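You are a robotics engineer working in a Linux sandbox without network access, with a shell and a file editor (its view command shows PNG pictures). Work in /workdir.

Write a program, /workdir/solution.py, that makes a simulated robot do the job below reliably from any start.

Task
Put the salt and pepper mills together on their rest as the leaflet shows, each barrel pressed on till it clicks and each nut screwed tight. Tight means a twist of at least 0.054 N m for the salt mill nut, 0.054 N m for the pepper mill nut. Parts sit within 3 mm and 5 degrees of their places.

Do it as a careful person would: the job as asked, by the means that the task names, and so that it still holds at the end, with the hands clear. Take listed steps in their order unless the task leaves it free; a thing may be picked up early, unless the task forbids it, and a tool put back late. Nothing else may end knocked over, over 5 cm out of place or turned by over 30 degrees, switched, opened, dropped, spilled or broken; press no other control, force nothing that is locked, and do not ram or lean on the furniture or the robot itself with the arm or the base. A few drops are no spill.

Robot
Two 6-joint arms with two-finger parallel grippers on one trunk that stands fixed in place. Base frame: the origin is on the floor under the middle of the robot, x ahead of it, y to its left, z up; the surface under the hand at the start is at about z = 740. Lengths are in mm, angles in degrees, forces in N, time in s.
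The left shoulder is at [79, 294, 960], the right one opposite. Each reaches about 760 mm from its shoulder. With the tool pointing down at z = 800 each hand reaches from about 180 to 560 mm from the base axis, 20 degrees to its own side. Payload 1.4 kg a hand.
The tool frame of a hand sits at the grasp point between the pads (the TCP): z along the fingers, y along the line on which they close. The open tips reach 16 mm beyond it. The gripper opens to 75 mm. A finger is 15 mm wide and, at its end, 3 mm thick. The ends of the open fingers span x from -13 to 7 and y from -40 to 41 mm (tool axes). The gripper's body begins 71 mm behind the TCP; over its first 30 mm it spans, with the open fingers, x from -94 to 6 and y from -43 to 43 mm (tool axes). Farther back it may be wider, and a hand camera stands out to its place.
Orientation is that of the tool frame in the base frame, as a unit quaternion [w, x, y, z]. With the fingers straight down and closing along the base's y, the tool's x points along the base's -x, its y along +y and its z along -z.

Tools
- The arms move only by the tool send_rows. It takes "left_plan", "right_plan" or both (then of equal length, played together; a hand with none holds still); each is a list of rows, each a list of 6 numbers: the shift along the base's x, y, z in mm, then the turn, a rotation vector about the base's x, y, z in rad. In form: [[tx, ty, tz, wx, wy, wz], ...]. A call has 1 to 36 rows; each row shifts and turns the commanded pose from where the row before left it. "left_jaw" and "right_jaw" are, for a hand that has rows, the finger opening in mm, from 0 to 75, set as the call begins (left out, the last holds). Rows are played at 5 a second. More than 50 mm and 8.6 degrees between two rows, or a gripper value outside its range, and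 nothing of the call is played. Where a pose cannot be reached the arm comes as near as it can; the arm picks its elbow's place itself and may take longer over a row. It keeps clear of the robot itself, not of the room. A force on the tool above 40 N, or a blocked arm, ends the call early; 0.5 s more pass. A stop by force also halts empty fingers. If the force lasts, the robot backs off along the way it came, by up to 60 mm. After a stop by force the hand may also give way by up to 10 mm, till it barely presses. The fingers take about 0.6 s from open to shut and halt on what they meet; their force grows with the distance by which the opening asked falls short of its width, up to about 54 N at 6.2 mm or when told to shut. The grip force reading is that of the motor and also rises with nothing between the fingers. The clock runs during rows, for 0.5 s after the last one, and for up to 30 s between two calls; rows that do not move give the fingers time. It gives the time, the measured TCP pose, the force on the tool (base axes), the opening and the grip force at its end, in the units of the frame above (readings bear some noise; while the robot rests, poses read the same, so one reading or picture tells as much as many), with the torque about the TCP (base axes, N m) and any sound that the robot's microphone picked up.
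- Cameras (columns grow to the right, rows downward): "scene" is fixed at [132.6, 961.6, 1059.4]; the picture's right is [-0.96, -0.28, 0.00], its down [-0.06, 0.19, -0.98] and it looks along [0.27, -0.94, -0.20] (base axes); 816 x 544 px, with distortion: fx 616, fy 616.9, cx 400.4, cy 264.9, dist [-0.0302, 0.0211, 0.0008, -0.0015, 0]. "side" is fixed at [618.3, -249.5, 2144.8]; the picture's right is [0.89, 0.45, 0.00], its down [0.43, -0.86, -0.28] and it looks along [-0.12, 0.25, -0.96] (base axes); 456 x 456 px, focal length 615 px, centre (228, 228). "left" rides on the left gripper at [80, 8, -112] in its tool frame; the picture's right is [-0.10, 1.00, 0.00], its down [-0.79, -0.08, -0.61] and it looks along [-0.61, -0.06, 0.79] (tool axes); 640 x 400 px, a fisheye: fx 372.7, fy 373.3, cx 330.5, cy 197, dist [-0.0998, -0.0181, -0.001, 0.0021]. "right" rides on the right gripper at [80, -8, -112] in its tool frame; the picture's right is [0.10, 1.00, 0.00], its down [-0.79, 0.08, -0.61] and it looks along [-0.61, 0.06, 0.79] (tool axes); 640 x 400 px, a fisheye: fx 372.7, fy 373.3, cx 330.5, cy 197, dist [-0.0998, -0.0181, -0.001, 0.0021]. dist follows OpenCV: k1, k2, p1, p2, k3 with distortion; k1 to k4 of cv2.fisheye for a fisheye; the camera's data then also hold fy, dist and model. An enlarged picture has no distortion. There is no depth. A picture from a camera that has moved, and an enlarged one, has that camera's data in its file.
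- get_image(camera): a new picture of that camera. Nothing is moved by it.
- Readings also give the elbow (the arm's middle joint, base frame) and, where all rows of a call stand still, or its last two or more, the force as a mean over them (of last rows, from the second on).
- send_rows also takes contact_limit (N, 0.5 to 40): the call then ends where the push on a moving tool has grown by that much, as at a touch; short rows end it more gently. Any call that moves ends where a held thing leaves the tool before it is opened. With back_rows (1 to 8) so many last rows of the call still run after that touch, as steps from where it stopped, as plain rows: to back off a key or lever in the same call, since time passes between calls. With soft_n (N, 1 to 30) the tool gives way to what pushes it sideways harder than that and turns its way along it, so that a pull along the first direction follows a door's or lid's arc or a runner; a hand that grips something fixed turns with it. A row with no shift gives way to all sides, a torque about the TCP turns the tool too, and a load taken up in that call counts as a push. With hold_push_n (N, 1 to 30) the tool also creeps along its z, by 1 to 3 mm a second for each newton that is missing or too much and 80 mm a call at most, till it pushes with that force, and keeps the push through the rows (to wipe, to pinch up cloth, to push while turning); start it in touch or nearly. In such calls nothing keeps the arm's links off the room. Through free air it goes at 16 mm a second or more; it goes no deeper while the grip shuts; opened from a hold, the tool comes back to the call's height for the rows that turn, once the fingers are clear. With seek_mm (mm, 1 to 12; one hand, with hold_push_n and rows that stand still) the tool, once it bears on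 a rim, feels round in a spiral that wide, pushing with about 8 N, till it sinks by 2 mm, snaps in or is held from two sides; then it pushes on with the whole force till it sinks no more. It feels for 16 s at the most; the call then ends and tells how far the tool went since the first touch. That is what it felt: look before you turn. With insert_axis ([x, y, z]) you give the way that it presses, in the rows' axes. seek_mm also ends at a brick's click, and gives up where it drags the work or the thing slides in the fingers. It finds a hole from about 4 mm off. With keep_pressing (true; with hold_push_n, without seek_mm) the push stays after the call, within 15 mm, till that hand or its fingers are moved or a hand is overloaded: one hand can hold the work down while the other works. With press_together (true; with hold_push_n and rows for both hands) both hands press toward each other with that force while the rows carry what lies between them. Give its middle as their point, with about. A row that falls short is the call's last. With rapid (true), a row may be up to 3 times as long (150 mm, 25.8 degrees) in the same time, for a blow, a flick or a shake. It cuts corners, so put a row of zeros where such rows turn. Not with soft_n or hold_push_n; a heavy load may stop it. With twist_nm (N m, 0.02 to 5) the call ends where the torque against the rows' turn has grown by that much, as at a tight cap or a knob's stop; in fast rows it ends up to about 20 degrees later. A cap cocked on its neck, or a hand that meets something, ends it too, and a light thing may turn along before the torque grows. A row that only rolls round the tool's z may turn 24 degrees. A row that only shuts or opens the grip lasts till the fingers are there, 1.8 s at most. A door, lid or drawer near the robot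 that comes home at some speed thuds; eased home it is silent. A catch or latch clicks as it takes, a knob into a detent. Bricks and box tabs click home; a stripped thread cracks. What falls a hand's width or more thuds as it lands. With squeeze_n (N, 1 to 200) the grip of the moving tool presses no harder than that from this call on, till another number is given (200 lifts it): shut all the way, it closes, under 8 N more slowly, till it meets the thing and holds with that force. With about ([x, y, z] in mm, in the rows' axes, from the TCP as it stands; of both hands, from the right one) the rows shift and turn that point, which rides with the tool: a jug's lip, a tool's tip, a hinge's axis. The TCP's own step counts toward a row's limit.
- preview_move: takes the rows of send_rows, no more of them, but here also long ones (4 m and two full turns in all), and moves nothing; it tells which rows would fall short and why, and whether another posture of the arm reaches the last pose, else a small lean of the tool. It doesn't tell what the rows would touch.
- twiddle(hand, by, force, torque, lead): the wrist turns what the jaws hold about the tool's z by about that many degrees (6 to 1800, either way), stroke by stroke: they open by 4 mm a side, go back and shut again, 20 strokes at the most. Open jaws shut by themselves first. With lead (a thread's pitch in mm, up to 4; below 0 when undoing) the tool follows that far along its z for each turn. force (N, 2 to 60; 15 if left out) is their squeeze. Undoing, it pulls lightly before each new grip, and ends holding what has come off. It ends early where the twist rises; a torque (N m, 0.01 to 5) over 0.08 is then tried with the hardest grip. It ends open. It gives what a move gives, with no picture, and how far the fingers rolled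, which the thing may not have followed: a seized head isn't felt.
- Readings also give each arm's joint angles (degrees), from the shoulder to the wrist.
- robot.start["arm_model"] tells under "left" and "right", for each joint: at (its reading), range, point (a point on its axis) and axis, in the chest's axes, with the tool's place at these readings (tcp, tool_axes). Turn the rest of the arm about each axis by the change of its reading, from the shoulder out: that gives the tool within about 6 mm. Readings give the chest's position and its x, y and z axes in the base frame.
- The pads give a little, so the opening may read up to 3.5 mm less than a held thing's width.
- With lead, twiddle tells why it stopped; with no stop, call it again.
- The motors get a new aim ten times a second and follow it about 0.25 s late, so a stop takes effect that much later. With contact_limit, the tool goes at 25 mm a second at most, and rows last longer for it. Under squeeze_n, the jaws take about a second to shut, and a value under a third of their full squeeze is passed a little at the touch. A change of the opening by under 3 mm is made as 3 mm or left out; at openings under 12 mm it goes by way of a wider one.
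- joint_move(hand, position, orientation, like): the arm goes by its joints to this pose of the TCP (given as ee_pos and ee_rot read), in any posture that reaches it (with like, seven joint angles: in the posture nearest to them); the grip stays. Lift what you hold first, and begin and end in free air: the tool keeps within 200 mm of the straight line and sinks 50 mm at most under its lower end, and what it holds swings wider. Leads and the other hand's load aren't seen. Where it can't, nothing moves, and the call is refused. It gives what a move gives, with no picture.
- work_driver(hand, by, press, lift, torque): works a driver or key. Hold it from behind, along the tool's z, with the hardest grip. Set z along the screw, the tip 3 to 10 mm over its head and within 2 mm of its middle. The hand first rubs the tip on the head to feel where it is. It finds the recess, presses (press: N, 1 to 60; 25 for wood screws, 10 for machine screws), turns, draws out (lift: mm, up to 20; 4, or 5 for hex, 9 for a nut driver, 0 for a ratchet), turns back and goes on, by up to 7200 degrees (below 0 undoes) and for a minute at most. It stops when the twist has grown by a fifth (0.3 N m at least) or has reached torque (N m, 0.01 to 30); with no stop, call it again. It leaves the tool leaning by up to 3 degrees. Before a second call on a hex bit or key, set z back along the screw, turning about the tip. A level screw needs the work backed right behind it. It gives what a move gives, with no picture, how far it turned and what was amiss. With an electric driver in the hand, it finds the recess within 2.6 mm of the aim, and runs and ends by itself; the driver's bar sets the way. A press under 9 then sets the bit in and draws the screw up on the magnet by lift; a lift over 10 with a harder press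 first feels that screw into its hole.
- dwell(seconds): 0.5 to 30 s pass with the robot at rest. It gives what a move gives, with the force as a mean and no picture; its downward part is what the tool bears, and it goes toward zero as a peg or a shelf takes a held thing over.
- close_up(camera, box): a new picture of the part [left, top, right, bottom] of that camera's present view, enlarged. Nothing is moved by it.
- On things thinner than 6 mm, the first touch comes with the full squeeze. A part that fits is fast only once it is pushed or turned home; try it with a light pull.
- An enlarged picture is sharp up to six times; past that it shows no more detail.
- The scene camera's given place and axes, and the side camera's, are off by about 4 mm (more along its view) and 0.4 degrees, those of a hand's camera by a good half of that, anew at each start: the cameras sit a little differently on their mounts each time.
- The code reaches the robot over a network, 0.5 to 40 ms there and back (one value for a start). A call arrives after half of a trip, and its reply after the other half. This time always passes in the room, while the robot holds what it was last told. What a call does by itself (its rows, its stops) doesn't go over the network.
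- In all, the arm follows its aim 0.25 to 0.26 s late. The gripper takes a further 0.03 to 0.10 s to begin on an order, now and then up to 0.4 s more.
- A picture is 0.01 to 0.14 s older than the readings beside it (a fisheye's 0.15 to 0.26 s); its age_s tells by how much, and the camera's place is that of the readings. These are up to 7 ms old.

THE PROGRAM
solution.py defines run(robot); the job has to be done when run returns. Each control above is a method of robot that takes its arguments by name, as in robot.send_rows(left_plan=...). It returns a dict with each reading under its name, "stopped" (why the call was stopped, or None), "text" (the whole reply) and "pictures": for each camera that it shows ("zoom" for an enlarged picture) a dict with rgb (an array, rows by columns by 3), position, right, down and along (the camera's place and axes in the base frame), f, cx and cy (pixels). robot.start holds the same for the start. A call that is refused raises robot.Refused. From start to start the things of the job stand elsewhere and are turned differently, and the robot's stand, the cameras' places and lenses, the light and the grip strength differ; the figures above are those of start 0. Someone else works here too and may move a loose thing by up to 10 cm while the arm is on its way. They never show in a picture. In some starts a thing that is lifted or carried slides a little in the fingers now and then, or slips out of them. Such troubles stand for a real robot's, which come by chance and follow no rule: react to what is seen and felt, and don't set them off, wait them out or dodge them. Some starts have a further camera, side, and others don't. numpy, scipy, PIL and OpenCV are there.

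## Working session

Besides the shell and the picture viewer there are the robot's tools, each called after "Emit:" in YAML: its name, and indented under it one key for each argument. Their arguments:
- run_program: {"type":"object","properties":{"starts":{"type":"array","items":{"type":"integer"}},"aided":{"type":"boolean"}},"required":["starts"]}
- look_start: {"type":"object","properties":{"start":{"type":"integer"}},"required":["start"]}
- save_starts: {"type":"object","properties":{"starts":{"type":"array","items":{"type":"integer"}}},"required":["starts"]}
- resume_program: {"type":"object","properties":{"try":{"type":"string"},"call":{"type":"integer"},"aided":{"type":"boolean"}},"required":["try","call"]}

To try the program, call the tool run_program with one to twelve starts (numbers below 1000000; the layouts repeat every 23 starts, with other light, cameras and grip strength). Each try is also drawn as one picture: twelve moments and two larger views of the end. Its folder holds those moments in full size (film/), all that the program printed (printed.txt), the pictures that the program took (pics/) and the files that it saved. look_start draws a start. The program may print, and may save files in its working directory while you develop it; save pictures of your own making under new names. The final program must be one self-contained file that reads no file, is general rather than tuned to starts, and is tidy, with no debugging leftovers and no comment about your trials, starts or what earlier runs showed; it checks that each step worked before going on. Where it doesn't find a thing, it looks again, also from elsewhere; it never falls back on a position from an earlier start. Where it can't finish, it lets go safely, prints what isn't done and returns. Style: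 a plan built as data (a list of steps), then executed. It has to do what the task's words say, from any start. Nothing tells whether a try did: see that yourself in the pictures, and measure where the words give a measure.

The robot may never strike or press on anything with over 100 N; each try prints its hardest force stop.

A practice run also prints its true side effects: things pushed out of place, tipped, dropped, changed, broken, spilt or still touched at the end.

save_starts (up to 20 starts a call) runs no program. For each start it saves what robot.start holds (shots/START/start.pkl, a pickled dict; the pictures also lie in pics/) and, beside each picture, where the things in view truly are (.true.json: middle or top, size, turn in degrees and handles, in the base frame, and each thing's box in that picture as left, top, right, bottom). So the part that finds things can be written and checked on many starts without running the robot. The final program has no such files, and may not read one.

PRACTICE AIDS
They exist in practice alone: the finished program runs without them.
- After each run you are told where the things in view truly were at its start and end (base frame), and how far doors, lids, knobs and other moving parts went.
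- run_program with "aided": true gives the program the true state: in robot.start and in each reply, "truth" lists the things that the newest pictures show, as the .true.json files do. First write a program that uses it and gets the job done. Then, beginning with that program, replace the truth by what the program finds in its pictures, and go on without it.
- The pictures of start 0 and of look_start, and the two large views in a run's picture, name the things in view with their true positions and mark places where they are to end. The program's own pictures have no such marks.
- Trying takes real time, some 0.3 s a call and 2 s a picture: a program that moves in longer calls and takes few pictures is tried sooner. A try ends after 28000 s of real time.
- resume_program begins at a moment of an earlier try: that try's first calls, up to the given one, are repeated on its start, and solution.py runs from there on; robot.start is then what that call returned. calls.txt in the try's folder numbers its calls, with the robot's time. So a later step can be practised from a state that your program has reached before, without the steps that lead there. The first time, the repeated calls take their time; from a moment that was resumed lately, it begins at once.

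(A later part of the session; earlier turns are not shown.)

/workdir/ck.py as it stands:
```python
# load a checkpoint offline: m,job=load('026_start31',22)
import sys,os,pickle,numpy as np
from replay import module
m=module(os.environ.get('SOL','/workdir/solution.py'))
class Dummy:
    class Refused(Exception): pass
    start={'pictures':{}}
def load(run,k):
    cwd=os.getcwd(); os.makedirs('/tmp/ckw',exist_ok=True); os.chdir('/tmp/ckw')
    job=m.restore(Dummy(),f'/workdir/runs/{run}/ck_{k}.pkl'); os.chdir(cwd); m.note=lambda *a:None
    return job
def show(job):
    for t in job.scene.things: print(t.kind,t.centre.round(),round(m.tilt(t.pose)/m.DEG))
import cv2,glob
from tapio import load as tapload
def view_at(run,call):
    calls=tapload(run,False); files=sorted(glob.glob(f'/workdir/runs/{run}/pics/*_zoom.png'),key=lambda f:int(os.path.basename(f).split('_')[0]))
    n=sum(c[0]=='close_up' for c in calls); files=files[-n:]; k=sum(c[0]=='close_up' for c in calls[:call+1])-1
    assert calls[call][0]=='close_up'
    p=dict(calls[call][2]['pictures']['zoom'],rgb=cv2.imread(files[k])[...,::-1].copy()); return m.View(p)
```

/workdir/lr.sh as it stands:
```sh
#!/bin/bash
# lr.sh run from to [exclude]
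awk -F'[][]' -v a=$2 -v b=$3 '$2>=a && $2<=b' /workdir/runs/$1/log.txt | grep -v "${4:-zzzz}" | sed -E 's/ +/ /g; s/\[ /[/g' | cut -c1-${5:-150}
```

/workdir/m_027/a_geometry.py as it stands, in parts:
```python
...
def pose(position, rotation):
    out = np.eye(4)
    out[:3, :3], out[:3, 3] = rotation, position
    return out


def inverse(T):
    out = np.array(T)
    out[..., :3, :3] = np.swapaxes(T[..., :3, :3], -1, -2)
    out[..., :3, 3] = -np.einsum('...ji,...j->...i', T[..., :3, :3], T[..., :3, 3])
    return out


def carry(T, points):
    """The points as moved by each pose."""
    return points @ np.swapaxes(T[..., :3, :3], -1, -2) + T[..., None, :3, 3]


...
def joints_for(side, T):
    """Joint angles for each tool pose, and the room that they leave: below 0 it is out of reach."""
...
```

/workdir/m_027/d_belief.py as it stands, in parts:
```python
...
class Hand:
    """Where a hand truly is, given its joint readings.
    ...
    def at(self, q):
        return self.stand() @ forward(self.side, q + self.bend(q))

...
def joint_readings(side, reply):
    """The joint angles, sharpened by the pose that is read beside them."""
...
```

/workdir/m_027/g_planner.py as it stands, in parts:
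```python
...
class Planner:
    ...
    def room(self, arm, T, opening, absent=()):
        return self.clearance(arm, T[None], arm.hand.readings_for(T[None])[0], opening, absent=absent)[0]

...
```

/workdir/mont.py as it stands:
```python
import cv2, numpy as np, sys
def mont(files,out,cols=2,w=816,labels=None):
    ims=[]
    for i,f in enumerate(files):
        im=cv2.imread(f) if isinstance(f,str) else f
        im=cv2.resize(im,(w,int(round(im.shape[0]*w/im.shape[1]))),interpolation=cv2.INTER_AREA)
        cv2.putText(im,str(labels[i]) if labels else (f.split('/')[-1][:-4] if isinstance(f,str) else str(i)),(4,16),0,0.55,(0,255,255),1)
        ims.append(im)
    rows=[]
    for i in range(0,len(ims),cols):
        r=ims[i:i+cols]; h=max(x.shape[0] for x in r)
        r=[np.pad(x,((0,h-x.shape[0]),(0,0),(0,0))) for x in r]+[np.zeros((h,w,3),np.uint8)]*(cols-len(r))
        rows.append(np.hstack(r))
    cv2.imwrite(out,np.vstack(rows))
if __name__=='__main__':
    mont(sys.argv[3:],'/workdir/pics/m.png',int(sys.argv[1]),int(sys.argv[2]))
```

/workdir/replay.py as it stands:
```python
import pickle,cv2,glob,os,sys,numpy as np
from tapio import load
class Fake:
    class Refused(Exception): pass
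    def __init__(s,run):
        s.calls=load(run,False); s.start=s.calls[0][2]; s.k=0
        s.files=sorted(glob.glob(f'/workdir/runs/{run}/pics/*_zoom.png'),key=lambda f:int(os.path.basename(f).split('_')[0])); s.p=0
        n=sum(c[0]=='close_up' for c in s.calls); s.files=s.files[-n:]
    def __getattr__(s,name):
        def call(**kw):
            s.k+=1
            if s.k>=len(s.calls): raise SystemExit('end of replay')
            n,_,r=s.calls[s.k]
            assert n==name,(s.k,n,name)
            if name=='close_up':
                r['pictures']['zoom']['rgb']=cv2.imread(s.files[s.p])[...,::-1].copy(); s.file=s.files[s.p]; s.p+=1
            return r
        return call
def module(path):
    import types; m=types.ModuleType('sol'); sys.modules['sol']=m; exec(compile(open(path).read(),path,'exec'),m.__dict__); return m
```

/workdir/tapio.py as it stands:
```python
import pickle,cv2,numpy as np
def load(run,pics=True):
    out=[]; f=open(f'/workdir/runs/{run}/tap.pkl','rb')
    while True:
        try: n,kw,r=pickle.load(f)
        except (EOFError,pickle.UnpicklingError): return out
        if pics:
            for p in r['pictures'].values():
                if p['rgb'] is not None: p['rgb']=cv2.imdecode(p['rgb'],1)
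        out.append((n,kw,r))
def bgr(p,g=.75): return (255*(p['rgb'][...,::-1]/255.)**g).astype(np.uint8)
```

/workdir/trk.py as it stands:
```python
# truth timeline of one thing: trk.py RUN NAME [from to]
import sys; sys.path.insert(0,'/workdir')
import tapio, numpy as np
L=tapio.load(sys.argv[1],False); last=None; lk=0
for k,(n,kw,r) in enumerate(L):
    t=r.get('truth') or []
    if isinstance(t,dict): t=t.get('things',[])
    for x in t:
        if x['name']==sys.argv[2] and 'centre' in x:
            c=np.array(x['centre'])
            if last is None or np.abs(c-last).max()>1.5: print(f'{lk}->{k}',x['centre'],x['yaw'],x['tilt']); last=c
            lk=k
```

```bash
cd /workdir && python3 mont.py 3 420 runs/027_start68/v/198.jpg runs/027_start68/v/199.jpg runs/027_start68/v/200.jpg runs/027_start68/v/203.jpg runs/027_start68/v/204.jpg runs/027_start68/v/225.jpg; grep -n "see shaft" runs/027_start68/log.txt | cut -c1-120 | head -70
```

```text
29:[35] v17 r see shaft 0.44 s5 n231 d[-0.9  0.6  1.7 -0.2  0.8] 
31:[36] v18 r see shaft 0.39 s0 n244 d[-0.   0.   0.3  0.1  0.1] 
41:[40] v21 r see shaft 0.73 s4 n397 d[ 1.   0.4 -0.1 -0.1 -0.3] 
49:[43] v23 r see shaft 0.71 s2 n396 d[ 0.3  0.1 -0.   0.2 -0. ] 
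53:[45] v24 r see shaft 0.54 s2 n401 d[ 0.8 -0.2  0.5 -0.1 -0.9] 
226:[162] v75 r see shaft 0.55 s1 n388 d[-0.2  0.2 -0.2  0.2  0.1] 
228:[164] v76 r see shaft 0.59 s5 n360 d[ 1.1  0.7 -0.7  0.2 -0.1] 
231:[175] v77 r see shaft 0.64 s7 n159 d[ 0.7  0.5  1.1 -0.2 -0.4] 
235:[179] v79 r see shaft 0.64 s12 n155 d[-1.1 -1.3  1.4  0.2 -0.7] MOVED
236:[179] v80 l see shaft 0.59 s12 n162 d[ 1.6  1.9  2.3 -0.7  0.6] 
243:[182] v84 r see shaft 0.63 s5 n156 d[-0.4 -0.4  0.4 -0.2 -0.1] 
244:[182] v85 l see shaft 0.65 s3 n127 d[-1.2  1.8  0.7 -0.  -0. ] 
270:[204] v90 l see shaft 0.65 s6 n98 d[ 0.4  1.1  1.   0.2 -0.5] 
271:[204] v91 r see shaft 0.66 s8 n358 d[ 0.3 -0.   1.2 -1.3  1.5] MOVED
272:[204] v92 l see shaft 0.71 s21 n138 d[-1.1  1.   1.3  1.2 -1.7] 
276:[207] v93 l see shaft 0.55 s10 n395 d[ 0.3 -0.2 -1.4  1.8  0.1] MOVED
278:[209] v94 l see shaft 0.66 s7 n388 d[-0.   0.2  0.4 -0.6 -0.4] 
281:[219] v95 r see shaft 0.61 s18 n386 d[-0.5 -0.1  0.1 -0.   0. ] 
283:[221] v96 r see shaft 0.67 s8 n383 d[ 0.1  1.3 -0.8  0.   0.3] 
286:[231] v97 r see shaft 0.58 s5 n190 d[-0.4 -0.3  0.5 -0.1  0.3] 
291:[235] v100 r see shaft 0.66 s11 n189 d[-0.2 -0.1 -0.2 -0.7  0.6] 
292:[235] v101 l see shaft 0.70 s10 n189 d[-0.6  1.4  0.8  0.7 -0.7] 
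300:[238] v106 r see shaft 0.66 s1 n150 d[-0.3 -0.4  0.2 -0.2  0.3] 
301:[238] v107 l see shaft 0.74 s6 n186 d[-0.3  1.2  0.5  0.4 -0.4] 
329:[262] v112 l see shaft 0.75 s14 n170 d[ 1.   0.4  1.4 -0.2 -0.2] 
330:[262] v113 r see shaft 0.70 s3 n383 d[ 0.5  0.1 -0.1  0.1 -0. ] 
344:[277] v117 l see shaft 0.58 s5 n117 d[ 0.9  0.7 -3.  -0.6 -0.5] MOVED
348:[279] v118 l see shaft 0.67 s6 n129 d[ 0.5  0.3  0.3 -0.2 -0.3] 
439:[342] v145 r see shaft 0.54 s8 n117 d[ 0.5  1.1  0.4  0.9 -0.3] 
488:[383] v161 l see shaft 0.64 s5 n191 d[-1.   0.3 -0.1  0.2  0.1] 
489:[383] v162 r see shaft 0.72 s12 n148 d[-1.8  1.   2.2  0.1 -0.1] 
493:[386] v165 l see shaft 0.71 s16 n214 d[-1.  -0.5  0.7 -0.3  0.2] 
494:[386] v166 r see shaft 0.72 s3 n198 d[-0.5 -2.1  1.3 -0.3 -0. ] 
536:[432] v173 l see shaft 0.67 s7 n182 d[-0.6  0.7  0.4 -0.6 -1. ] MOVED
537:[432] v174 r see shaft 0.63 s12 n127 d[-1.6 -0.2 -0.7  0.2  0.8] 
542:[435] v177 l see shaft 0.66 s4 n220 d[-0.   0.6  0.3  0.2 -0.1] 
543:[435] v178 r see shaft 0.68 s15 n157 d[-0.6 -0.8  0.2 -0.2  0.3] 
634:[538] v198 r see shaft 0.28 s14 n199 d[-0.3  0.4  0.   0.5  0.7] 
635:[542] v199 r see shaft 0.28 s5 n199 d[ 0.  -0.2 -0.2  0.1  0.3] 
636:[546] v200 r see shaft 0.23 s3 n193 d[ 0.1  0.1 -0.   0.   0.2] 
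654:[568] v203 r see shaft 0.34 s3 n208 d[ 0.4 -0.3 -0.1  0.3  0.5] 
698:[599] v225 l see shaft 0.65 s15 n360 d[ 0.   0.7  1.9  0.2 -0.1] 
```

View /workdir/pics/m.png

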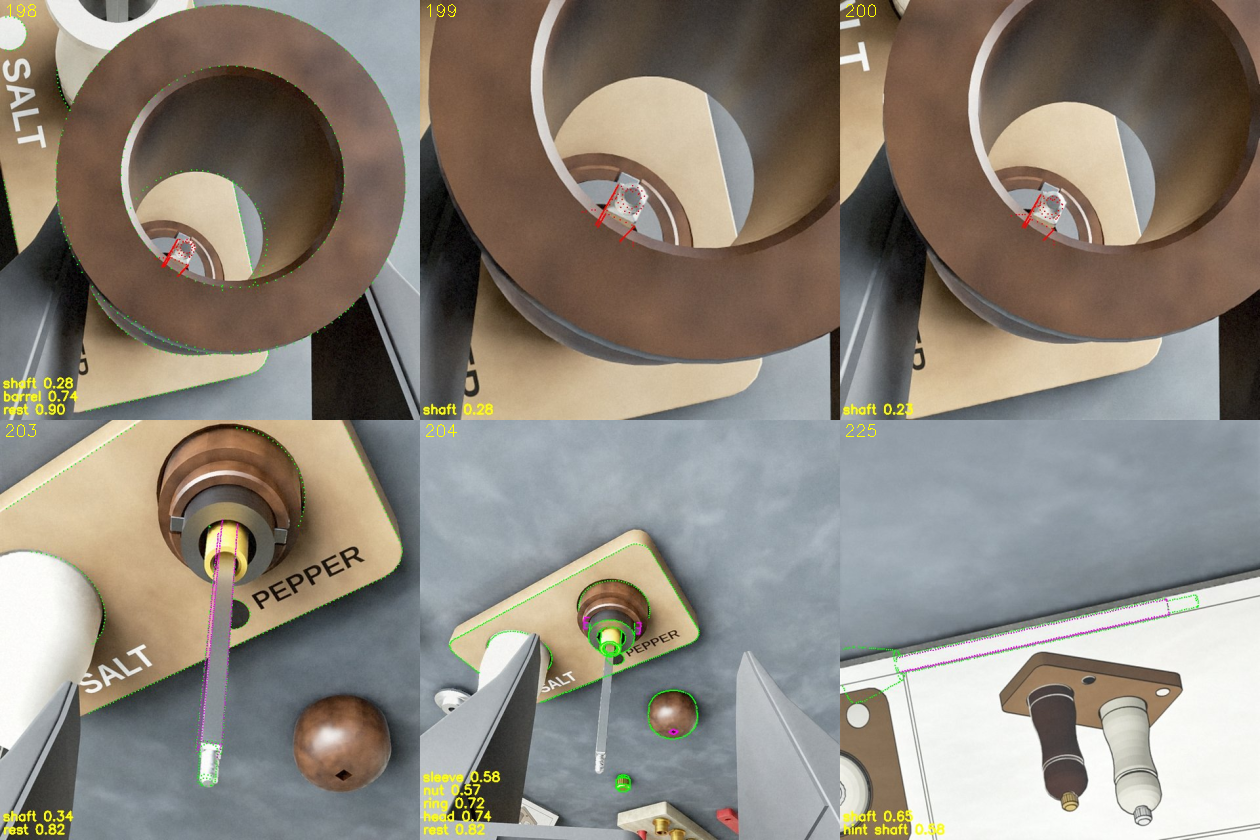

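```bash
cd /workdir && tail -22 runs/027_start57/log.txt | grep -v "  key" | cut -c1-160; echo ---61; ./lr.sh 027_start61 500 560 '  key|lower' 200 | grep -v " key\|lower" | head -70
```

```text
[247] v103 r see head 0.72 s4 n131 d[-0.9 -0.3  0.5  0.   0. ] 
[247] v103 r see collar 0.70 s0 n230 d[-0.1 -0.2  0.3 -0.1 -0.1] 
[247] v103 r see nut 0.61 s2 n166 d[ 0.5  1.2 -1.5 -0.  -0.2] 
[247] v103 r see sleeve 0.64 s1 n214 d[-0.1 -0.4  0.3 -0.2 -0.1] 
[249] v104 r see collar 0.68 s3 n259 d[-1.4 -1.3 -1.3 -0.3  0.2] 
[249] v104 r see nut 0.75 s0 n174 d[-0.   0.6 -0.5 -0.2  0. ] 
[249] v104 r see sleeve 0.71 s2 n221 d[ 0.1  0.2 -0.6 -0.5 -0. ] 
[251] v105 r see barrel 0.74 s2 n468 d[-1.1 -1.8  0.4 -0.2  0. ] 
[251] v105 r see head 0.95 s0 n135 d[-0.2 -0.   0.2  0.1  0.1] 
[251] v105 r see foot 0.52 s3 n395 d[ 1.5  1.4 -0.9 -0.3  0.1] 
[251] v105 r see head 0.71 s1 n129 d[-0.2  0.1 -0.   0.   0. ] 
[251] v105 r see collar 0.66 s1 n188 d[-0.3 -0.1  0.5 -0.1 -0.2] 
[251] v105 r see collar 0.64 s1 n211 d[ 0.1  0.1 -0.1  0.1 -0.4] 
[251] v105 r see nut 0.63 s2 n162 d[ 0.5  1.1 -1.3 -0.2  0.1] 
[251] v105 r see sleeve 0.64 s2 n223 d[ 0.1 -0.1  0.2 -0.1 -0.2] 
[252] v106 inspect shaft 0.72 at [ 354.4 -161.1] -> [('shaft', 0.69, 6.9), ('shaft', 0.69, 6.9), ('shaft', 0.4, 2.6)]
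[252] v106 r see shaft 0.69 s6 n261 d[ 0.   0.   2.  -0.1 -0.2] 
---61
[514] met 30.824038221220007
[519] v180 l see rest 0.94 s2 n79 d[0.3 -0.2 0.3 0.2 -0.3] MOVED
[519] v181 r see sleeve 0.76 s4 n136 d[-4.8 -3.5 4. -0.6 0.3] 
[519] v182 l see sleeve 0.78 s8 n163 d[-0.7 -0.1 2.8 -0.7 1. ] 
[519] SEATED pepper sleeve [0.8 0.1 0.7] tilt 0.4 TRUE sleeve(490.0,80.0,792.0 y119.0 t0) foot(490.0,80.0,767.0 y150.0 t0) shaft(490.0,80.0,829.0 y-50.0 t0) ring(491.0,80.0,780.0 y150.0 t0)
[519] ===== 11 fit the salt mill's barrel clock 727 real 1279 cpu 87
[519] PLAN barrel at [500.4 299.9 766.3] left pitch 72 bearing 0 pick 4.0 total 6.2
[523] v183 l see barrel 0.94 s24 n224 d[1.6 -2.6 -3.5 0.1 0.2] MOVED
[524] !! send_rows stopped in row 13 (left hand): the arm was blocked (hand on something outside); the commanded pose is now the measured one 
[524] TROUBLE the left arm was stopped: stopped in row 13 (left hand): the arm was blocked (hand on something outside); the commanded pose is now the measured one
[525] PLAN barrel at [502.4 298.2 765.7] left pitch -78 bearing 170 pick 2.8 total 8.3
[528] v184 l see barrel 0.91 s3 n331 d[-1.2 0.4 0.6 0.1 0.1] 
[530] v185 l see barrel 0.87 s0 n327 d[0. 0. 0.1 0.1 0. ] 
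[538] grip barrel 44.5 force [-0.5 0.1 0.1] pads on part [2.5 3.6 47.9]
[541] v186 l see barrel 0.82 s7 n270 d[0.5 1. 0.9 -0.2 0.5] 
[541] place 6.368974320002678 True [485. 179. 782.2]
[543] !! send_rows None left hand out of reach, approached as far as the arm can: row 8 (row 8: joint 4 at its end (1 is at the shoulder); short by 4.0 mm and 3.0 degrees)
[544] TROUBLE a pose was out of the reach of the left arm
[548] v187 l see barrel 0.74 s2 n268 d[-0.3 -0.2 -0. -0.1 0.1] 
```

```bash
cd /workdir && echo ---63; ./lr.sh 027_start63 618 650 zzz 200 | grep -v " key\|lower" | head -40; python3 trk.py 027_start63 "guide collar" | awk -F'->' '$1>615 && $1<650'; echo ---66;  ./lr.sh 027_start66 622 655 zzz 200 | grep -v " key\|lower" | head -40;  python3 trk.py 027_start66 "guide collar" | awk -F'->' '$1>615 && $1<650'; echo ---60; ./lr.sh 027_start60 290 320 zzz 200 | grep -v " key\|lower" | head -30
```

```text
---63
[623] met 0.8231451247436326
[628] v234 r see collar 0.77 s4 n144 d[0.8 -0.4 1.3 0.2 -0. ] 
[628] v235 l see collar 0.67 s1 n205 d[-0.2 0.1 0.4 -0. -0.5] 
[628] SEATED salt collar [1.2 0.8 0.9] tilt 0.1 TRUE foot(489.0,67.0,767.0 y-32.0 t0) shaft(489.0,68.0,829.0 y-52.0 t0) ring(489.0,67.0,780.0 y-31.0 t0) collar(489.0,68.0,859.0 y-28.0 t0) sleeve(489.0
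[628] ===== 16 fit the pepper mill's collar clock 927 real 1625 cpu 114
[628] PLAN collar at [566.3 378.5 749.5] left pitch 36 bearing 30 pick 0.3 total 0.5
[631] v236 l see collar 0.77 s1 n229 d[-0.7 -0.7 0.2 -0. -0.1] 
[633] v237 l see collar 0.73 s1 n240 d[-0.3 -0.2 0.4 0. -0.1] 
[636] grip collar 0.0 force [-0.6 -0.2 0.3] pads on part [-1.1 0.9 17.8]
[636] TROUBLE the collar is not between the fingers
[641] v238 l see head 0.51 s0 n84 d[0.7 -0.3 -0. -0. -0.1] 
[641] v238 l see head 0.97 s5 n96 d[-0.8 -0.3 2.1 0. 0.1] 
[642] v239 inspect collar 0.71 at [584.3 390.2] -> [('collar', 0.84, 10.8), ('collar', 0.84, 10.7), ('collar', 0.41, 3.2)]
[642] v239 l see collar 0.83 s1 n258 d[-0.1 -0. 0.9 -0.2 -0. ] 
[642] PLAN collar at [584.4 390.2 749.5] left pitch 36 bearing 350 pick 0.5 total 0.8
[644] v240 l see collar 0.81 s1 n240 d[-0.7 -0. 0.2 -0.2 -0.1] 
[646] v241 l see collar 0.77 s1 n246 d[-0.1 0.1 0.4 -0.1 -0.3] 
[649] grip collar 22.7 force [-1.1 -0.3 0.7] pads on part [2.3 0.1 19.1]
616->616 [574.0, 369.0, 749.0] -14.0 0
616->617 [489.0, 67.0, 861.0] -28.0 0
617->617 [574.0, 369.0, 749.0] -14.0 0
617->618 [489.0, 67.0, 860.0] -28.0 0
618->618 [574.0, 369.0, 749.0] -14.0 0
618->619 [489.0, 67.0, 860.0] -28.0 0
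619->619 [574.0, 369.0, 749.0] -14.0 0
619->620 [489.0, 67.0, 860.0] -28.0 0
620->620 [574.0, 369.0, 749.0] -14.0 0
620->621 [489.0, 67.0, 860.0] -28.0 0
621->621 [574.0, 369.0, 749.0] -14.0 0
621->622 [489.0, 67.0, 860.0] -28.0 0
622->622 [574.0, 369.0, 749.0] -14.0 0
622->623 [489.0, 67.0, 860.0] -28.0 0
623->623 [574.0, 369.0, 749.0] -14.0 0
623->624 [489.0, 67.0, 860.0] -28.0 0
624->624 [574.0, 369.0, 749.0] -14.0 0
624->625 [489.0, 68.0, 859.0] -28.0 0
625->625 [574.0, 369.0, 749.0] -14.0 0
625->626 [489.0, 68.0, 859.0] -28.0 0
626->626 [574.0, 369.0, 749.0] -14.0 0
626->627 [489.0, 68.0, 859.0] -28.0 0
627->627 [574.0, 369.0, 749.0] -14.0 0
627->628 [489.0, 68.0, 859.0] -28.0 0
628->628 [574.0, 369.0, 749.0] -14.0 0
628->629 [489.0, 68.0, 859.0] -28.0 0
629->629 [574.0, 369.0, 749.0] -14.0 0
629->630 [489.0, 68.0, 859.0] -28.0 0
630->630 [574.0, 369.0, 749.0] -14.0 0
630->631 [489.0, 68.0, 859.0] -28.0 0
631->631 [574.0, 369.0, 749.0] -14.0 0
631->632 [489.0, 68.0, 859.0] -28.0 0
632->632 [574.0, 369.0, 749.0] -14.0 0
632->633 [489.0, 68.0, 859.0] -28.0 0
633->633 [574.0, 369.0, 749.0] -14.0 0
633->634 [489.0, 68.0, 859.0] -28.0 0
634->634 [574.0, 369.0, 749.0] -14.0 0
634->635 [489.0, 68.0, 859.0] -28.0 0
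635->635 [574.0, 369.0, 749.0] -14.0 0
635->636 [489.0, 68.0, 859.0] -28.0 0
636->636 [591.0, 380.0, 749.0] 11.0 0
636->637 [489.0, 68.0, 859.0] -28.0 0
637->637 [591.0, 380.0, 749.0] 10.0 0
637->638 [489.0, 68.0, 859.0] -28.0 0
638->638 [592.0, 380.0, 749.0] 10.0 0
638->639 [489.0, 68.0, 859.0] -28.0 0
639->639 [593.0, 381.0, 749.0] 10.0 0
639->640 [489.0, 68.0, 859.0] -28.0 0
640->640 [593.0, 381.0, 749.0] 10.0 0
640->641 [489.0, 68.0, 859.0] -28.0 0
641->641 [593.0, 381.0, 749.0] 10.0 0
641->642 [489.0, 68.0, 859.0] -28.0 0
642->642 [593.0, 381.0, 749.0] 10.0 0
642->643 [489.0, 68.0, 859.0] -28.0 0
643->643 [593.0, 381.0, 749.0] 10.0 0
643->644 [489.0, 68.0, 859.0] -28.0 0
644->644 [593.0, 381.0, 749.0] 10.0 0
644->645 [489.0, 68.0, 859.0] -28.0 0
645->645 [593.0, 381.0, 749.0] 10.0 0
645->646 [489.0, 68.0, 859.0] -28.0 0
646->646 [593.0, 381.0, 749.0] 10.0 0
646->647 [489.0, 68.0, 859.0] -28.0 0
647->647 [593.0, 381.0, 749.0] 10.0 0
647->648 [489.0, 68.0, 859.0] -28.0 0
648->648 [593.0, 381.0, 749.0] 10.0 0
648->649 [489.0, 68.0, 859.0] -28.0 0
649->649 [592.0, 382.0, 750.0] 12.0 1
649->650 [489.0, 68.0, 859.0] -28.0 0
---66
[623] v229 r see rest 0.78 s4 n184 d[0.1 0.6 0.7 0. 0.1] 
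[623] v229 r see barrel 0.79 s4 n302 d[-0.7 -0.5 0.4 0.1 0.2] 
[623] SEATED pepper barrel [0.2 -1. 0.3] tilt 0.4 TRUE sleeve(382.0,-14.0,792.0 y-15.0 t0) foot(382.0,-14.0,767.0 y-141.0 t0) shaft(382.0,-14.0,829.0 y-41.0 t0) ring(382.0,-14.0,780.0 y-140.0 t0) barr
[623] ===== 15 fit the salt mill's collar clock 900 real 1577 cpu 105
[623] PLAN collar at [383.3 -185.9 749.5] left pitch 24 bearing 300 pick 0.0 total 0.0
[626] v230 l see collar 0.83 s3 n236 d[1.4 -0.3 0.3 -0.2 -0.1] 
[628] v231 l see collar 0.79 s1 n241 d[0.6 -0.4 0.1 -0.2 -0. ] 
[639] grip collar 0.0 force [0.3 -0.5 -0.1] pads on part [2.6 -3.6 25.2]
[639] TROUBLE the collar is not between the fingers
[644] v232 l see nut 0.63 s2 n165 d[0.5 -0.4 1.4 -0.5 -0.4] 
[645] v233 inspect collar 0.67 at [385.2 -185.1] -> [('collar', 0.79, 9.5), ('collar', 0.78, 9.5), ('collar', 0.4, 2.9)]
[645] v233 l see collar 0.79 s1 n233 d[0. -0.1 0.6 -0.3 -0. ] 
[645] PLAN collar at [385.4 -185.6 749.5] right pitch 24 bearing 20 pick 0.0 total 0.2
[648] v234 r see collar 0.80 s9 n245 d[0.7 -1.5 1.7 -0.4 -0.1] 
[650] v235 r see collar 0.82 s8 n232 d[-0.4 -1.2 1.2 -0.4 0. ] 
616->616 [628.0, 351.0, 749.0] -172.0 0
616->617 [384.0, -186.0, 749.0] 162.0 0
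617->617 [628.0, 351.0, 749.0] -172.0 0
617->618 [384.0, -186.0, 749.0] 162.0 0
618->618 [628.0, 351.0, 749.0] -172.0 0
618->619 [384.0, -186.0, 749.0] 162.0 0
619->619 [628.0, 351.0, 749.0] -172.0 0
619->620 [384.0, -186.0, 749.0] 162.0 0
620->620 [628.0, 351.0, 749.0] -172.0 0
620->621 [384.0, -186.0, 749.0] 162.0 0
621->621 [628.0, 351.0, 749.0] -172.0 0
621->622 [384.0, -186.0, 749.0] 162.0 0
622->622 [628.0, 351.0, 749.0] -172.0 0
622->623 [384.0, -186.0, 749.0] 162.0 0
623->623 [628.0, 351.0, 749.0] -172.0 0
623->624 [384.0, -186.0, 749.0] 162.0 0
624->624 [628.0, 351.0, 749.0] -172.0 0
624->625 [384.0, -186.0, 749.0] 162.0 0
625->625 [628.0, 351.0, 749.0] -172.0 0
625->626 [384.0, -186.0, 749.0] 162.0 0
626->626 [628.0, 351.0, 749.0] -172.0 0
626->627 [384.0, -186.0, 749.0] 162.0 0
627->627 [628.0, 351.0, 749.0] -172.0 0
627->628 [384.0, -186.0, 749.0] 162.0 0
628->628 [628.0, 351.0, 749.0] -172.0 0
628->629 [384.0, -186.0, 749.0] 162.0 0
629->629 [628.0, 351.0, 749.0] -172.0 0
629->630 [384.0, -186.0, 749.0] 162.0 0
630->630 [628.0, 351.0, 749.0] -172.0 0
630->631 [384.0, -186.0, 749.0] 162.0 0
631->631 [628.0, 351.0, 749.0] -172.0 0
631->632 [384.0, -186.0, 749.0] 162.0 0
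632->632 [628.0, 351.0, 749.0] -172.0 0
632->633 [384.0, -186.0, 749.0] 162.0 0
633->633 [628.0, 351.0, 749.0] -172.0 0
633->634 [384.0, -186.0, 749.0] 162.0 0
634->634 [628.0, 351.0, 749.0] -172.0 0
634->635 [384.0, -186.0, 749.0] 162.0 0
635->635 [628.0, 351.0, 749.0] -172.0 0
635->636 [386.0, -186.0, 749.0] 162.0 0
636->636 [628.0, 351.0, 749.0] -172.0 0
636->637 [386.0, -186.0, 749.0] 162.0 0
637->637 [628.0, 351.0, 749.0] -172.0 0
637->638 [386.0, -186.0, 749.0] 162.0 0
638->638 [628.0, 351.0, 749.0] -172.0 0
638->639 [386.0, -186.0, 749.0] 162.0 0
639->639 [628.0, 351.0, 749.0] -172.0 0
639->640 [386.0, -186.0, 749.0] 162.0 0
640->640 [628.0, 351.0, 749.0] -172.0 0
640->641 [386.0, -186.0, 749.0] 162.0 0
641->641 [628.0, 351.0, 749.0] -172.0 0
641->642 [386.0, -186.0, 749.0] 162.0 0
642->642 [628.0, 351.0, 749.0] -172.0 0
642->643 [386.0, -186.0, 749.0] 162.0 0
643->643 [628.0, 351.0, 749.0] -172.0 0
643->644 [386.0, -186.0, 749.0] 162.0 0
644->644 [628.0, 351.0, 749.0] -172.0 0
644->645 [386.0, -186.0, 749.0] 162.0 0
645->645 [628.0, 351.0, 749.0] -172.0 0
645->646 [386.0, -186.0, 749.0] 162.0 0
646->646 [628.0, 351.0, 749.0] -172.0 0
646->647 [386.0, -186.0, 749.0] 162.0 0
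647->647 [628.0, 351.0, 749.0] -172.0 0
647->648 [386.0, -186.0, 749.0] 162.0 0
648->648 [628.0, 351.0, 749.0] -172.0 0
648->649 [386.0, -186.0, 749.0] 162.0 0
649->649 [628.0, 351.0, 749.0] -172.0 0
649->650 [386.0, -186.0, 749.0] 162.0 0
---60
[291] v123 l see ring 0.63 s4 n162 d[0.2 -0.2 0.7 -0.6 -0.3] 
[299] grip ring 33.1 force [0.1 -0.1 -0.2] pads on part [0. 1. 17.8]
[302] v124 l see ring 0.76 s1 n108 d[0.4 -0.1 -0.1 0.1 0.2] 
[302] place 3.1189386187143766 True [486. 31.3 773.3]
[303] !! send_rows None left hand out of reach, approached as far as the arm can: row 6 (row 6: the arm would meet the other arm; short by 9.0 mm and 0.0 degrees)
[304] TROUBLE a pose was out of the reach of the left arm
[306] v125 l see ring 0.78 s0 n85 d[0.1 0. 0. -0.1 -0.1] 
[306] place 5.399080483824229 True [486.1 31.2 773.2]
[307] !! send_rows None left hand out of reach, approached as far as the arm can: row 4 (row 4: the arm would meet the other arm; short by 10.0 mm and 0.0 degrees)
[308] TROUBLE a pose was out of the reach of the left arm
[310] !! send_rows None left hand out of reach, approached as far as the arm can: row 4 (row 4: the arm would meet the other arm; short by 11.0 mm and 0.0 degrees)
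[311] TROUBLE a pose was out of the reach of the left arm
[313] v126 l see ring 0.74 s1 n111 d[-0. 0.1 -0.1 0.1 0.3] 
[313] place 9.393389956268736 True [486.1 31.2 773.2]
[315] v127 l see ring 0.68 s0 n111 d[0. -0.1 -0.1 0.2 0.2] 
[315] v127 l see shaft 0.53 s7 n142 d[0.3 -1.1 -1.5 0. -0.6] 
[315] line_up miss [-3.1 -0.4 -2.5] turn [1. 1.4 0.3]
[317] v128 l see ring 0.65 s0 n115 d[-0. 0. -0.1 0.1 0.2] 
[317] v128 l see shaft 0.61 s3 n142 d[2.2 -1.1 -0.6 -0.1 -0.9] 
[317] line_up miss [-2.2 1.2 -2.8] turn [0.5 0.7 0.1]
[318] WATCH cost 0.3 dist 300 from vertical 61 own 76 apart 100
```

```bash
cd /workdir && cat > /tmp/t.py <<'E'
from ck import *
np.set_printoptions(precision=1,suppress=True,linewidth=200)
calls=tapload('027_start61',False)
for i in range(519,531):
    n,kw,r=calls[i]
    print(i,n,r.get('left_joint angles'),r.get('left_ee_pos'),r.get('left_force'), r.get('left_opening'),len(kw.get('right_plan',[])), len(kw.get('left_plan',[])))
print(calls[524][2]['text'][:900])
for t in calls[524][2]['truth']: print(t['name'],t.get('centre'),t.get('size'))
calls=tapload('027_start66',False)
for i in range(626,641):
    n,kw,r=calls[i]
    print(i,n,r.get('left_joint angles'),r.get('left_ee_pos'),r.get('left_force'), r.get('left_opening'),len(kw.get('right_plan',[])), len(kw.get('left_plan',[])), np.sum(kw.get('left_plan',[[0]*6]),0)[:3])
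E
OMP_NUM_THREADS=1 python3 - < /tmp/t.py; python3 mont.py 3 420 runs/027_start61/v/183.jpg runs/027_start61/v/184.jpg runs/027_start57/v/106.jpg; ls runs/027_start61/film; cat runs/027_start61/printed.txt | tail
```

```text
519 close_up None None None None 0 0
520 send_rows [41.7, 44.9, 0.0, 79.3, 50.8, 116.4, -97.6] [483.4, 74.2, 856.8] [0.3, -0.7, -0.4] 43.5 19 0
521 send_rows [13.8, 36.9, 0.0, 55.2, 78.0, 113.2, -52.3] [506.5, 290.9, 1007.3] [0.2, -0.2, 0.7] 75.0 0 28
522 send_rows [12.3, 55.6, 0.0, 50.8, 80.1, 106.7, -54.8] [507.1, 286.1, 878.7] [-0.1, 0.8, 21.9] 74.9 0 27
523 close_up None None None None 0 0
524 send_rows [12.4, 55.6, 0.0, 49.6, 73.7, 103.8, -54.9] [534.3, 272.4, 875.4] [-2.0, 0.4, 5.0] 74.9 0 13
525 send_rows [12.3, 55.5, 0.0, 49.6, 73.6, 103.9, -54.9] [534.4, 273.1, 875.9] [-0.2, 1.5, 3.7] 75.0 0 4
526 send_rows [5.3, 38.5, 0.0, 64.1, 70.3, 103.0, 33.5] [489.5, 273.9, 927.8] [0.8, 0.1, -0.4] 75.0 0 25
527 send_rows [-1.1, 56.7, 0.0, 59.8, 76.2, 100.6, 111.9] [509.1, 299.4, 806.5] [-0.8, -0.1, -0.6] 75.0 0 25
528 close_up None None None None 0 0
529 send_rows [-0.4, 58.8, 0.0, 60.5, 73.2, 101.4, 112.3] [511.9, 295.9, 786.5] [-0.3, 0.6, 1.3] 75.0 0 6
530 close_up None None None None 0 0
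clock: 748.0
left_ee_pos: [534.3, 272.4, 875.4]
left_ee_rot: [-0.035, 0.55, 0.827, 0.116]
left_force: [-2.0, 0.4, 5.0]
left_moment: [-0.57, 0.06, -0.06]
left_opening: 74.9
left_grip_force: 0.1
left_joint angles: [12.4, 55.6, 0.0, 49.6, 73.7, 103.8, -54.9]
left_elbow: [292.1, 249.0, 1108.9]
right_ee_pos: [255.6, -376.4, 993.2]
right_ee_rot: [0.047, 0.004, 0.999, -0.019]
right_force: [0.5, -0.5, 0.5]
right_moment: [-0.02, -0.02, 0.0]
right_opening: 75.0
right_grip_force: 0.0
right_joint angles: [-17.4, -9.7, 0.0, 109.8, 74.1, 90.5, -16.9]
right_elbow: [37.1, -292.9, 1220.0]
left joints allow a turn about the tool's z of: [60.0, -180.0]
chest position: [0.0, -0.0, 959.9]
chest axes: [[1.0, 0.0, 0.0001], [0.0, 1.0, 0.0], [-0.0001, 0.0, 1.0]]
stops so far: 1
stopped in row 13 (left hand): the arm was blocked (hand on something outside); the commanded pose is now the measured one
mill rest [480.0, 130.0, 750.0] [200.0, 104.0, 20.0]
salt mill foot [491.0, 180.0, 767.0] [53.0, 53.0, 28.0]
salt mill shaft [501.0, 175.0, 829.0] [23.0, 23.0, 150.0]
salt burr ring [491.0, 180.0, 781.0] [43.0, 33.0, 22.0]
spacer sleeve [490.0, 80.0, 792.0] [14.0, 14.0, 22.0]
guide collar [542.0, -180.0, 749.0] [41.0, 41.0, 19.0]
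salt mill head [331.0, 87.0, 758.0] [52.0, 52.0, 36.0]
pepper mill foot [490.0, 80.0, 767.0] [53.0, 53.0, 28.0]
pepper mill shaft [490.0, 80.0, 829.0] [23.0, 23.0, 150.0]
pepper burr ring [491.0, 80.0, 780.0] [43.0, 33.0, 22.0]
spacer sleeve [495.0, 178.0, 793.0] [14.0, 14.0, 22.0]
guide collar [622.0, 156.0, 749.0] [41.0, 41.0, 19.0]
pepper mill head [280.0, 401.0, 758.0] [52.0, 52.0, 36.0]
salt mill barrel [505.0, 300.0, 766.0] [53.0, 53.0, 84.0]
salt mill nut [359.0, -187.0, 749.0] [20.0, 20.0, 18.0]
pepper mill barrel [514.0, -47.0, 766.0] [53.0, 53.0, 84.0]
626 close_up None None None None 0 0 [0 0 0]
627 send_rows [56.7, 67.0, 0.0, 44.9, 40.4, 87.3, -1.5] [375.6, -193.2, 794.6] [-1.2, 0.7, 0.2] 57.5 0 7 [ -0.7  -2.6 -27.7]
628 close_up None None None None 0 0 [0 0 0]
629 send_rows [56.8, 68.2, 0.0, 45.3, 39.2, 87.3, -1.5] [375.2, -192.6, 781.8] [2.1, -1.0, -0.1] 57.5 0 7 [ -0.2   0.7 -12.5]
630 send_rows [56.5, 68.9, 0.0, 44.7, 39.5, 87.0, -1.5] [376.2, -191.4, 777.8] [-3.0, 5.0, 0.6] 57.5 0 1 [ 0.4  0.4 -3.1]
631 send_rows [56.6, 68.9, 0.0, 45.3, 38.8, 87.2, -1.5] [375.3, -191.6, 774.8] [2.5, -2.1, -0.2] 57.5 0 1 [0.9 0.4 0.8]
632 send_rows [56.5, 68.9, 0.0, 45.1, 39.2, 87.1, -1.6] [375.9, -190.7, 776.2] [1.7, -3.2, -0.6] 57.5 0 1 [ 0.5 -0.3  3. ]
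633 send_rows [56.5, 68.1, 0.0, 46.6, 38.1, 87.0, -1.6] [376.0, -190.3, 777.3] [-2.8, 4.4, -0.2] 57.5 0 1 [ 0.9 -0.2  2.2]
634 send_rows [56.5, 68.0, 0.0, 46.0, 38.5, 87.1, -1.6] [376.9, -192.0, 781.3] [-0.6, 0.9, -0.6] 57.5 0 1 [ 0.8 -0.8  1.6]
635 send_rows [56.7, 68.7, 0.0, 44.1, 39.8, 87.4, -1.4] [377.0, -194.1, 783.4] [-3.1, 4.3, -0.5] 57.5 0 1 [-0.3  0.5 -1.6]
636 send_rows [56.8, 68.8, 0.0, 43.2, 39.7, 87.5, -1.3] [378.3, -197.8, 787.1] [3.3, -5.3, -0.2] 0.0 0 7 [ 0.3 -2.6  4.1]
637 send_rows [56.7, 68.8, 0.0, 43.7, 39.6, 87.5, -1.3] [378.4, -195.2, 783.9] [0.2, -0.2, 0.1] 0.0 0 2 [0. 0. 0.]
638 send_rows [56.7, 68.8, 0.0, 43.7, 39.6, 87.5, -1.3] [378.4, -195.2, 783.9] [0.0, 0.0, 0.1] 0.0 0 2 [0. 0. 0.]
639 send_rows [56.7, 68.8, 0.0, 43.7, 39.6, 87.5, -1.3] [378.4, -195.2, 783.9] [0.4, -1.5, -0.8] 0.0 0 2 [0. 0. 0.]
640 send_rows [56.6, 69.1, 0.0, 42.2, 40.4, 87.5, -1.3] [380.2, -197.5, 788.4] [1.2, -2.8, 1.1] 0.0 0 4 [ 1.4 -1.1  0.5]
00_0s.png
01_60s.png
02_115s.png
03_222s.png
04_356s.png
05_549s.png
06_797s.png
07_982s.png
08_1214s.png
09_1578s.png
10_1950s.png
11_2345s.png
DONE 26 None
real 4577 1544 calls; troubles 2
```

View /workdir/pics/m.png

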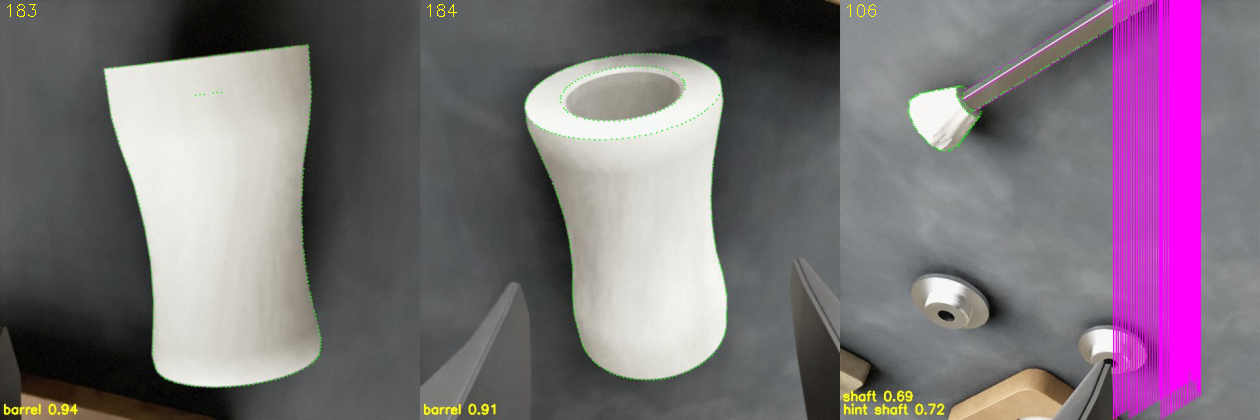

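```bash
cd /workdir && cat > /tmp/t.py <<'E'
from ck import *
np.set_printoptions(precision=1,suppress=True,linewidth=200)
calls=tapload('027_start61',False)
job=load('027_start61',11)
arm=job.arms[1]
show(job)
print(arm.hand.errors/m.Hand.UNITS)
for i in (520,521,522,523,524,525,526):
    n,kw,r=calls[i]
    for t in r.get('truth',[]):
        if t['name']=='salt mill shaft': print(i,t['centre'],t['tilt'],t['yaw'])
    if n!='send_rows': continue
    q=m.joint_readings('left',r); T=arm.hand.at(q)
    sh=[t for t in job.scene.things if t.kind=='shaft']
    for s in sh:
        print(i,'tip in tool',m.carry(m.inverse(T)@s.pose,np.array([[0,0,150.]]))[0], 'TCP',T[:3,3])
sent=arm.sent.copy()
for i in (521,522):
    for row in calls[i][1]['left_plan']:
        sent=m.pose(sent[:3,3]+row[:3],m.Rotation.from_rotvec(row[3:]).as_matrix()@sent[:3,:3])
        if i==522:
            q=m.joints_for('left',sent)[0]; T=arm.hand.at(q)
            print(T[:3,3],[m.carry(m.inverse(T)@s.pose,np.array([[0,0,150.]]))[0] for s in sh][0], arm and job.planner.room(arm,T,75).round(1))
E
OMP_NUM_THREADS=1 python3 - < /tmp/t.py
```

```text
rest [476. 129. 750.] 0
barrel [511. -48. 766.] 91
foot [485. 179. 767.] 0
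collar [ 539. -181.  750.] 0
ring [486.  79. 780.] 0
holder [632. -33. 749.] 0
shaft [486. 179. 829.] 0
shaft [485.  79. 831.] 0
nut [ 354. -187.  749.] 0
head [328.  88. 758.] 0
foot [486.  79. 767.] 0
collar [617. 157. 750.] 0
sleeve [485. 179. 792.] 0
barrel [500. 300. 766.] 91
sleeve [486.  79. 792.] 0
nut [497. 478. 749.] 0
ring [486. 179. 780.] 0
head [277. 401. 758.] 0
[[ 1.9  3.  -3.5  0.1 -1.1  0.5]
 [-0.1  0.1  0.3  0.8 -3.1 -2.4]
 [ 0.   0.1  0.   0.3  1.1  0.5]
 [ 0.1  0.  -0.   0.   0.   0. ]
 [-0.   0.   0.   0.  -0.1 -0. ]]
520 [491.0, 180.0, 829.0] 0 -13.0
520 tip in tool [ 84.8 -73.8 -25.4] TCP [480.9  79.8 845.5]
520 tip in tool [ 27.4   2.8 -53.7] TCP [480.9  79.8 845.5]
521 [491.0, 180.0, 829.0] 0 -13.0
521 tip in tool [-111.3  -86.5   49.9] TCP [503.7 292.6 999.5]
521 tip in tool [-199.2 -121.1   17.9] TCP [503.7 292.6 999.5]
522 [491.0, 180.0, 829.0] 0 -14.0
522 tip in tool [-84.  -54.  -57.7] TCP [503.7 288.3 871.9]
522 tip in tool [-173.5  -88.4  -85.2] TCP [503.7 288.3 871.9]
523 [491.0, 180.0, 829.0] 0 -14.0
524 [501.0, 175.0, 829.0] 10 -12.0
524 tip in tool [-65.8 -72.1 -54.4] TCP [531.2 274.6 868.4]
524 tip in tool [-157.1 -106.8  -74.6] TCP [531.2 274.6 868.4]
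525 [501.0, 175.0, 829.0] 10 -12.0
525 tip in tool [-66.3 -72.8 -54.2] TCP [531.5 275.4 868.9]
525 tip in tool [-157.5 -107.6  -74.5] TCP [531.5 275.4 868.9]
526 [491.0, 180.0, 829.0] 0 -12.0
526 tip in tool [ 44.4 -87.3   4.3] TCP [484.1 274.9 924.3]
526 tip in tool [  88.  -175.2  -13.8] TCP [484.1 274.9 924.3]
[502.8 294.6 980.3] [-109.7  -80.2   31.5] 50.0
[503.2 294.5 960.2] [-107.4  -71.2   14.3] 50.0
[502.9 294.6 939. ] [-104.4  -62.9   -3.8] 50.0
[503.3 294.5 915.7] [-98.3 -58.9 -25.5] 41.1
[502.9 294.6 898.1] [-93.8 -55.7 -42.3] 26.2
[503.3 294.5 888.4] [-91.  -54.8 -51.1] 18.0
[503.7 294.4 883.2] [-89.2 -54.9 -55.7] 13.7
[503.9 294.4 879.2] [-87.9 -55.1 -59.3] 10.1
[504.  294.4 876.1] [-86.9 -55.2 -62. ] 7.3
[504.  294.4 873.3] [-85.9 -55.3 -64.4] 7.4
[504.  294.4 870.6] [-85.1 -55.4 -66.8] 7.5
[503.9 294.4 867.9] [-84.2 -55.6 -69.1] 7.7
[503.8 294.4 865.1] [-83.3 -55.8 -71.5] 7.9
[503.6 294.5 862.3] [-82.4 -56.  -74. ] 8.1
[503.4 294.5 859.5] [-81.5 -56.2 -76.5] 7.7
[503.1 294.6 856.8] [-80.6 -56.4 -78.8] 6.8
[502.9 294.6 853.3] [-79.4 -56.7 -82. ] 8.5
[502.9 294.6 848.3] [-77.7 -56.9 -86.6] 6.8
[503.  294.5 843.2] [-75.9 -57.  -91.3] 8.0
[503.1 294.5 838.2] [-74.2 -57.  -96.1] 7.1
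[503.1 294.5 833. ] [ -72.5  -57.  -100.9] 7.5
[503.  294.5 828. ] [ -70.9  -56.9 -105.6] 8.3
[502.8 294.5 823. ] [ -69.3  -56.8 -110.4] 7.2
[502.6 294.5 817.9] [ -67.7  -56.6 -115.1] 8.5
[502.3 294.5 814.1] [ -66.5  -56.4 -118.8] 7.4
[502.3 294.5 814.1] [ -66.5  -56.4 -118.8] 7.4
[502.3 294.5 814.1] [ -66.5  -56.4 -118.8] 7.4
```

```bash
cd /workdir; ls *.py | head -100; cat x5.py; cat build.py
```

```text
build.py
cal2.py
calib.py
ck.py
cmdp.py
dev.py
ed.py
errm.py
errm2.py
lay.py
mock.py
mont.py
p1.py
p2.py
replay.py
shapes0.py
solution.py
t_a.py
t_arm.py
t_blk.py
t_block.py
t_burr.py
t_cal.py
t_crop.py
t_dbg.py
t_det.py
t_det2.py
t_det3.py
t_drop.py
t_drop2.py
t_fin.py
t_fin2.py
t_fr.py
t_j.py
t_key2.py
t_key3.py
t_key3b.py
t_keys.py
t_lost.py
t_nut.py
t_obs.py
t_ov.py
t_r.py
t_tone.py
t_x4.py
tapio.py
trk.py
x1.py
x2.py
x3.py
x4.py
x5.py
x6.py
x7.py
def run(robot):
    STATE['limit']=LAST
    if RESUME: job=restore(robot,f'/workdir/runs/{RESUME[0]}/ck_{RESUME[1]}.pkl')
    else: job=Job(Tap(robot))
    try:
        reason=job.work(PLAN)
        log('END',reason); print('FAIL' if reason else 'DONE',STATE['k'],reason)
        if reason: STATE['limit']=1e9; job.scene.lost.clear(); job.work(PLAN[-1:])
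    except Exception as e:
        log(traceback.format_exc()[-1200:]); print('CRASH',STATE['k'],repr(e))
    print(f'real {time.time()-T0:.0f}',STATE['tap'].n,'calls; troubles',STATE.get('troubles',0))
import sys,glob,re
# usage: build.py final | build.py driver.py LAST [run step]
src=''
for f in sorted(glob.glob('/workdir/m/[a-z]_*.py')):
    src+=re.sub(r'^from [a-z]_\w+ import \*\n','',open(f).read(),flags=re.M)
if sys.argv[1]=='final':
    src=re.sub(r'^ *note\(.*\)\n','',src,flags=re.M)
else:
    R=(sys.argv[3],int(sys.argv[4])) if len(sys.argv)>3 else None
    src+='\n'+open('/workdir/dev.py').read()+f'\nLAST={sys.argv[2]}\nRESUME={R!r}\n'+open('/workdir/'+sys.argv[1]).read()
    if R:
        import pickle; print('resume at call',pickle.load(open(f'/workdir/runs/{R[0]}/ck_{R[1]}.pkl','rb')))
open('/workdir/solution.py','w').write(src); compile(src,'solution.py','exec'); print(len(src.split('\n')),'lines')
```

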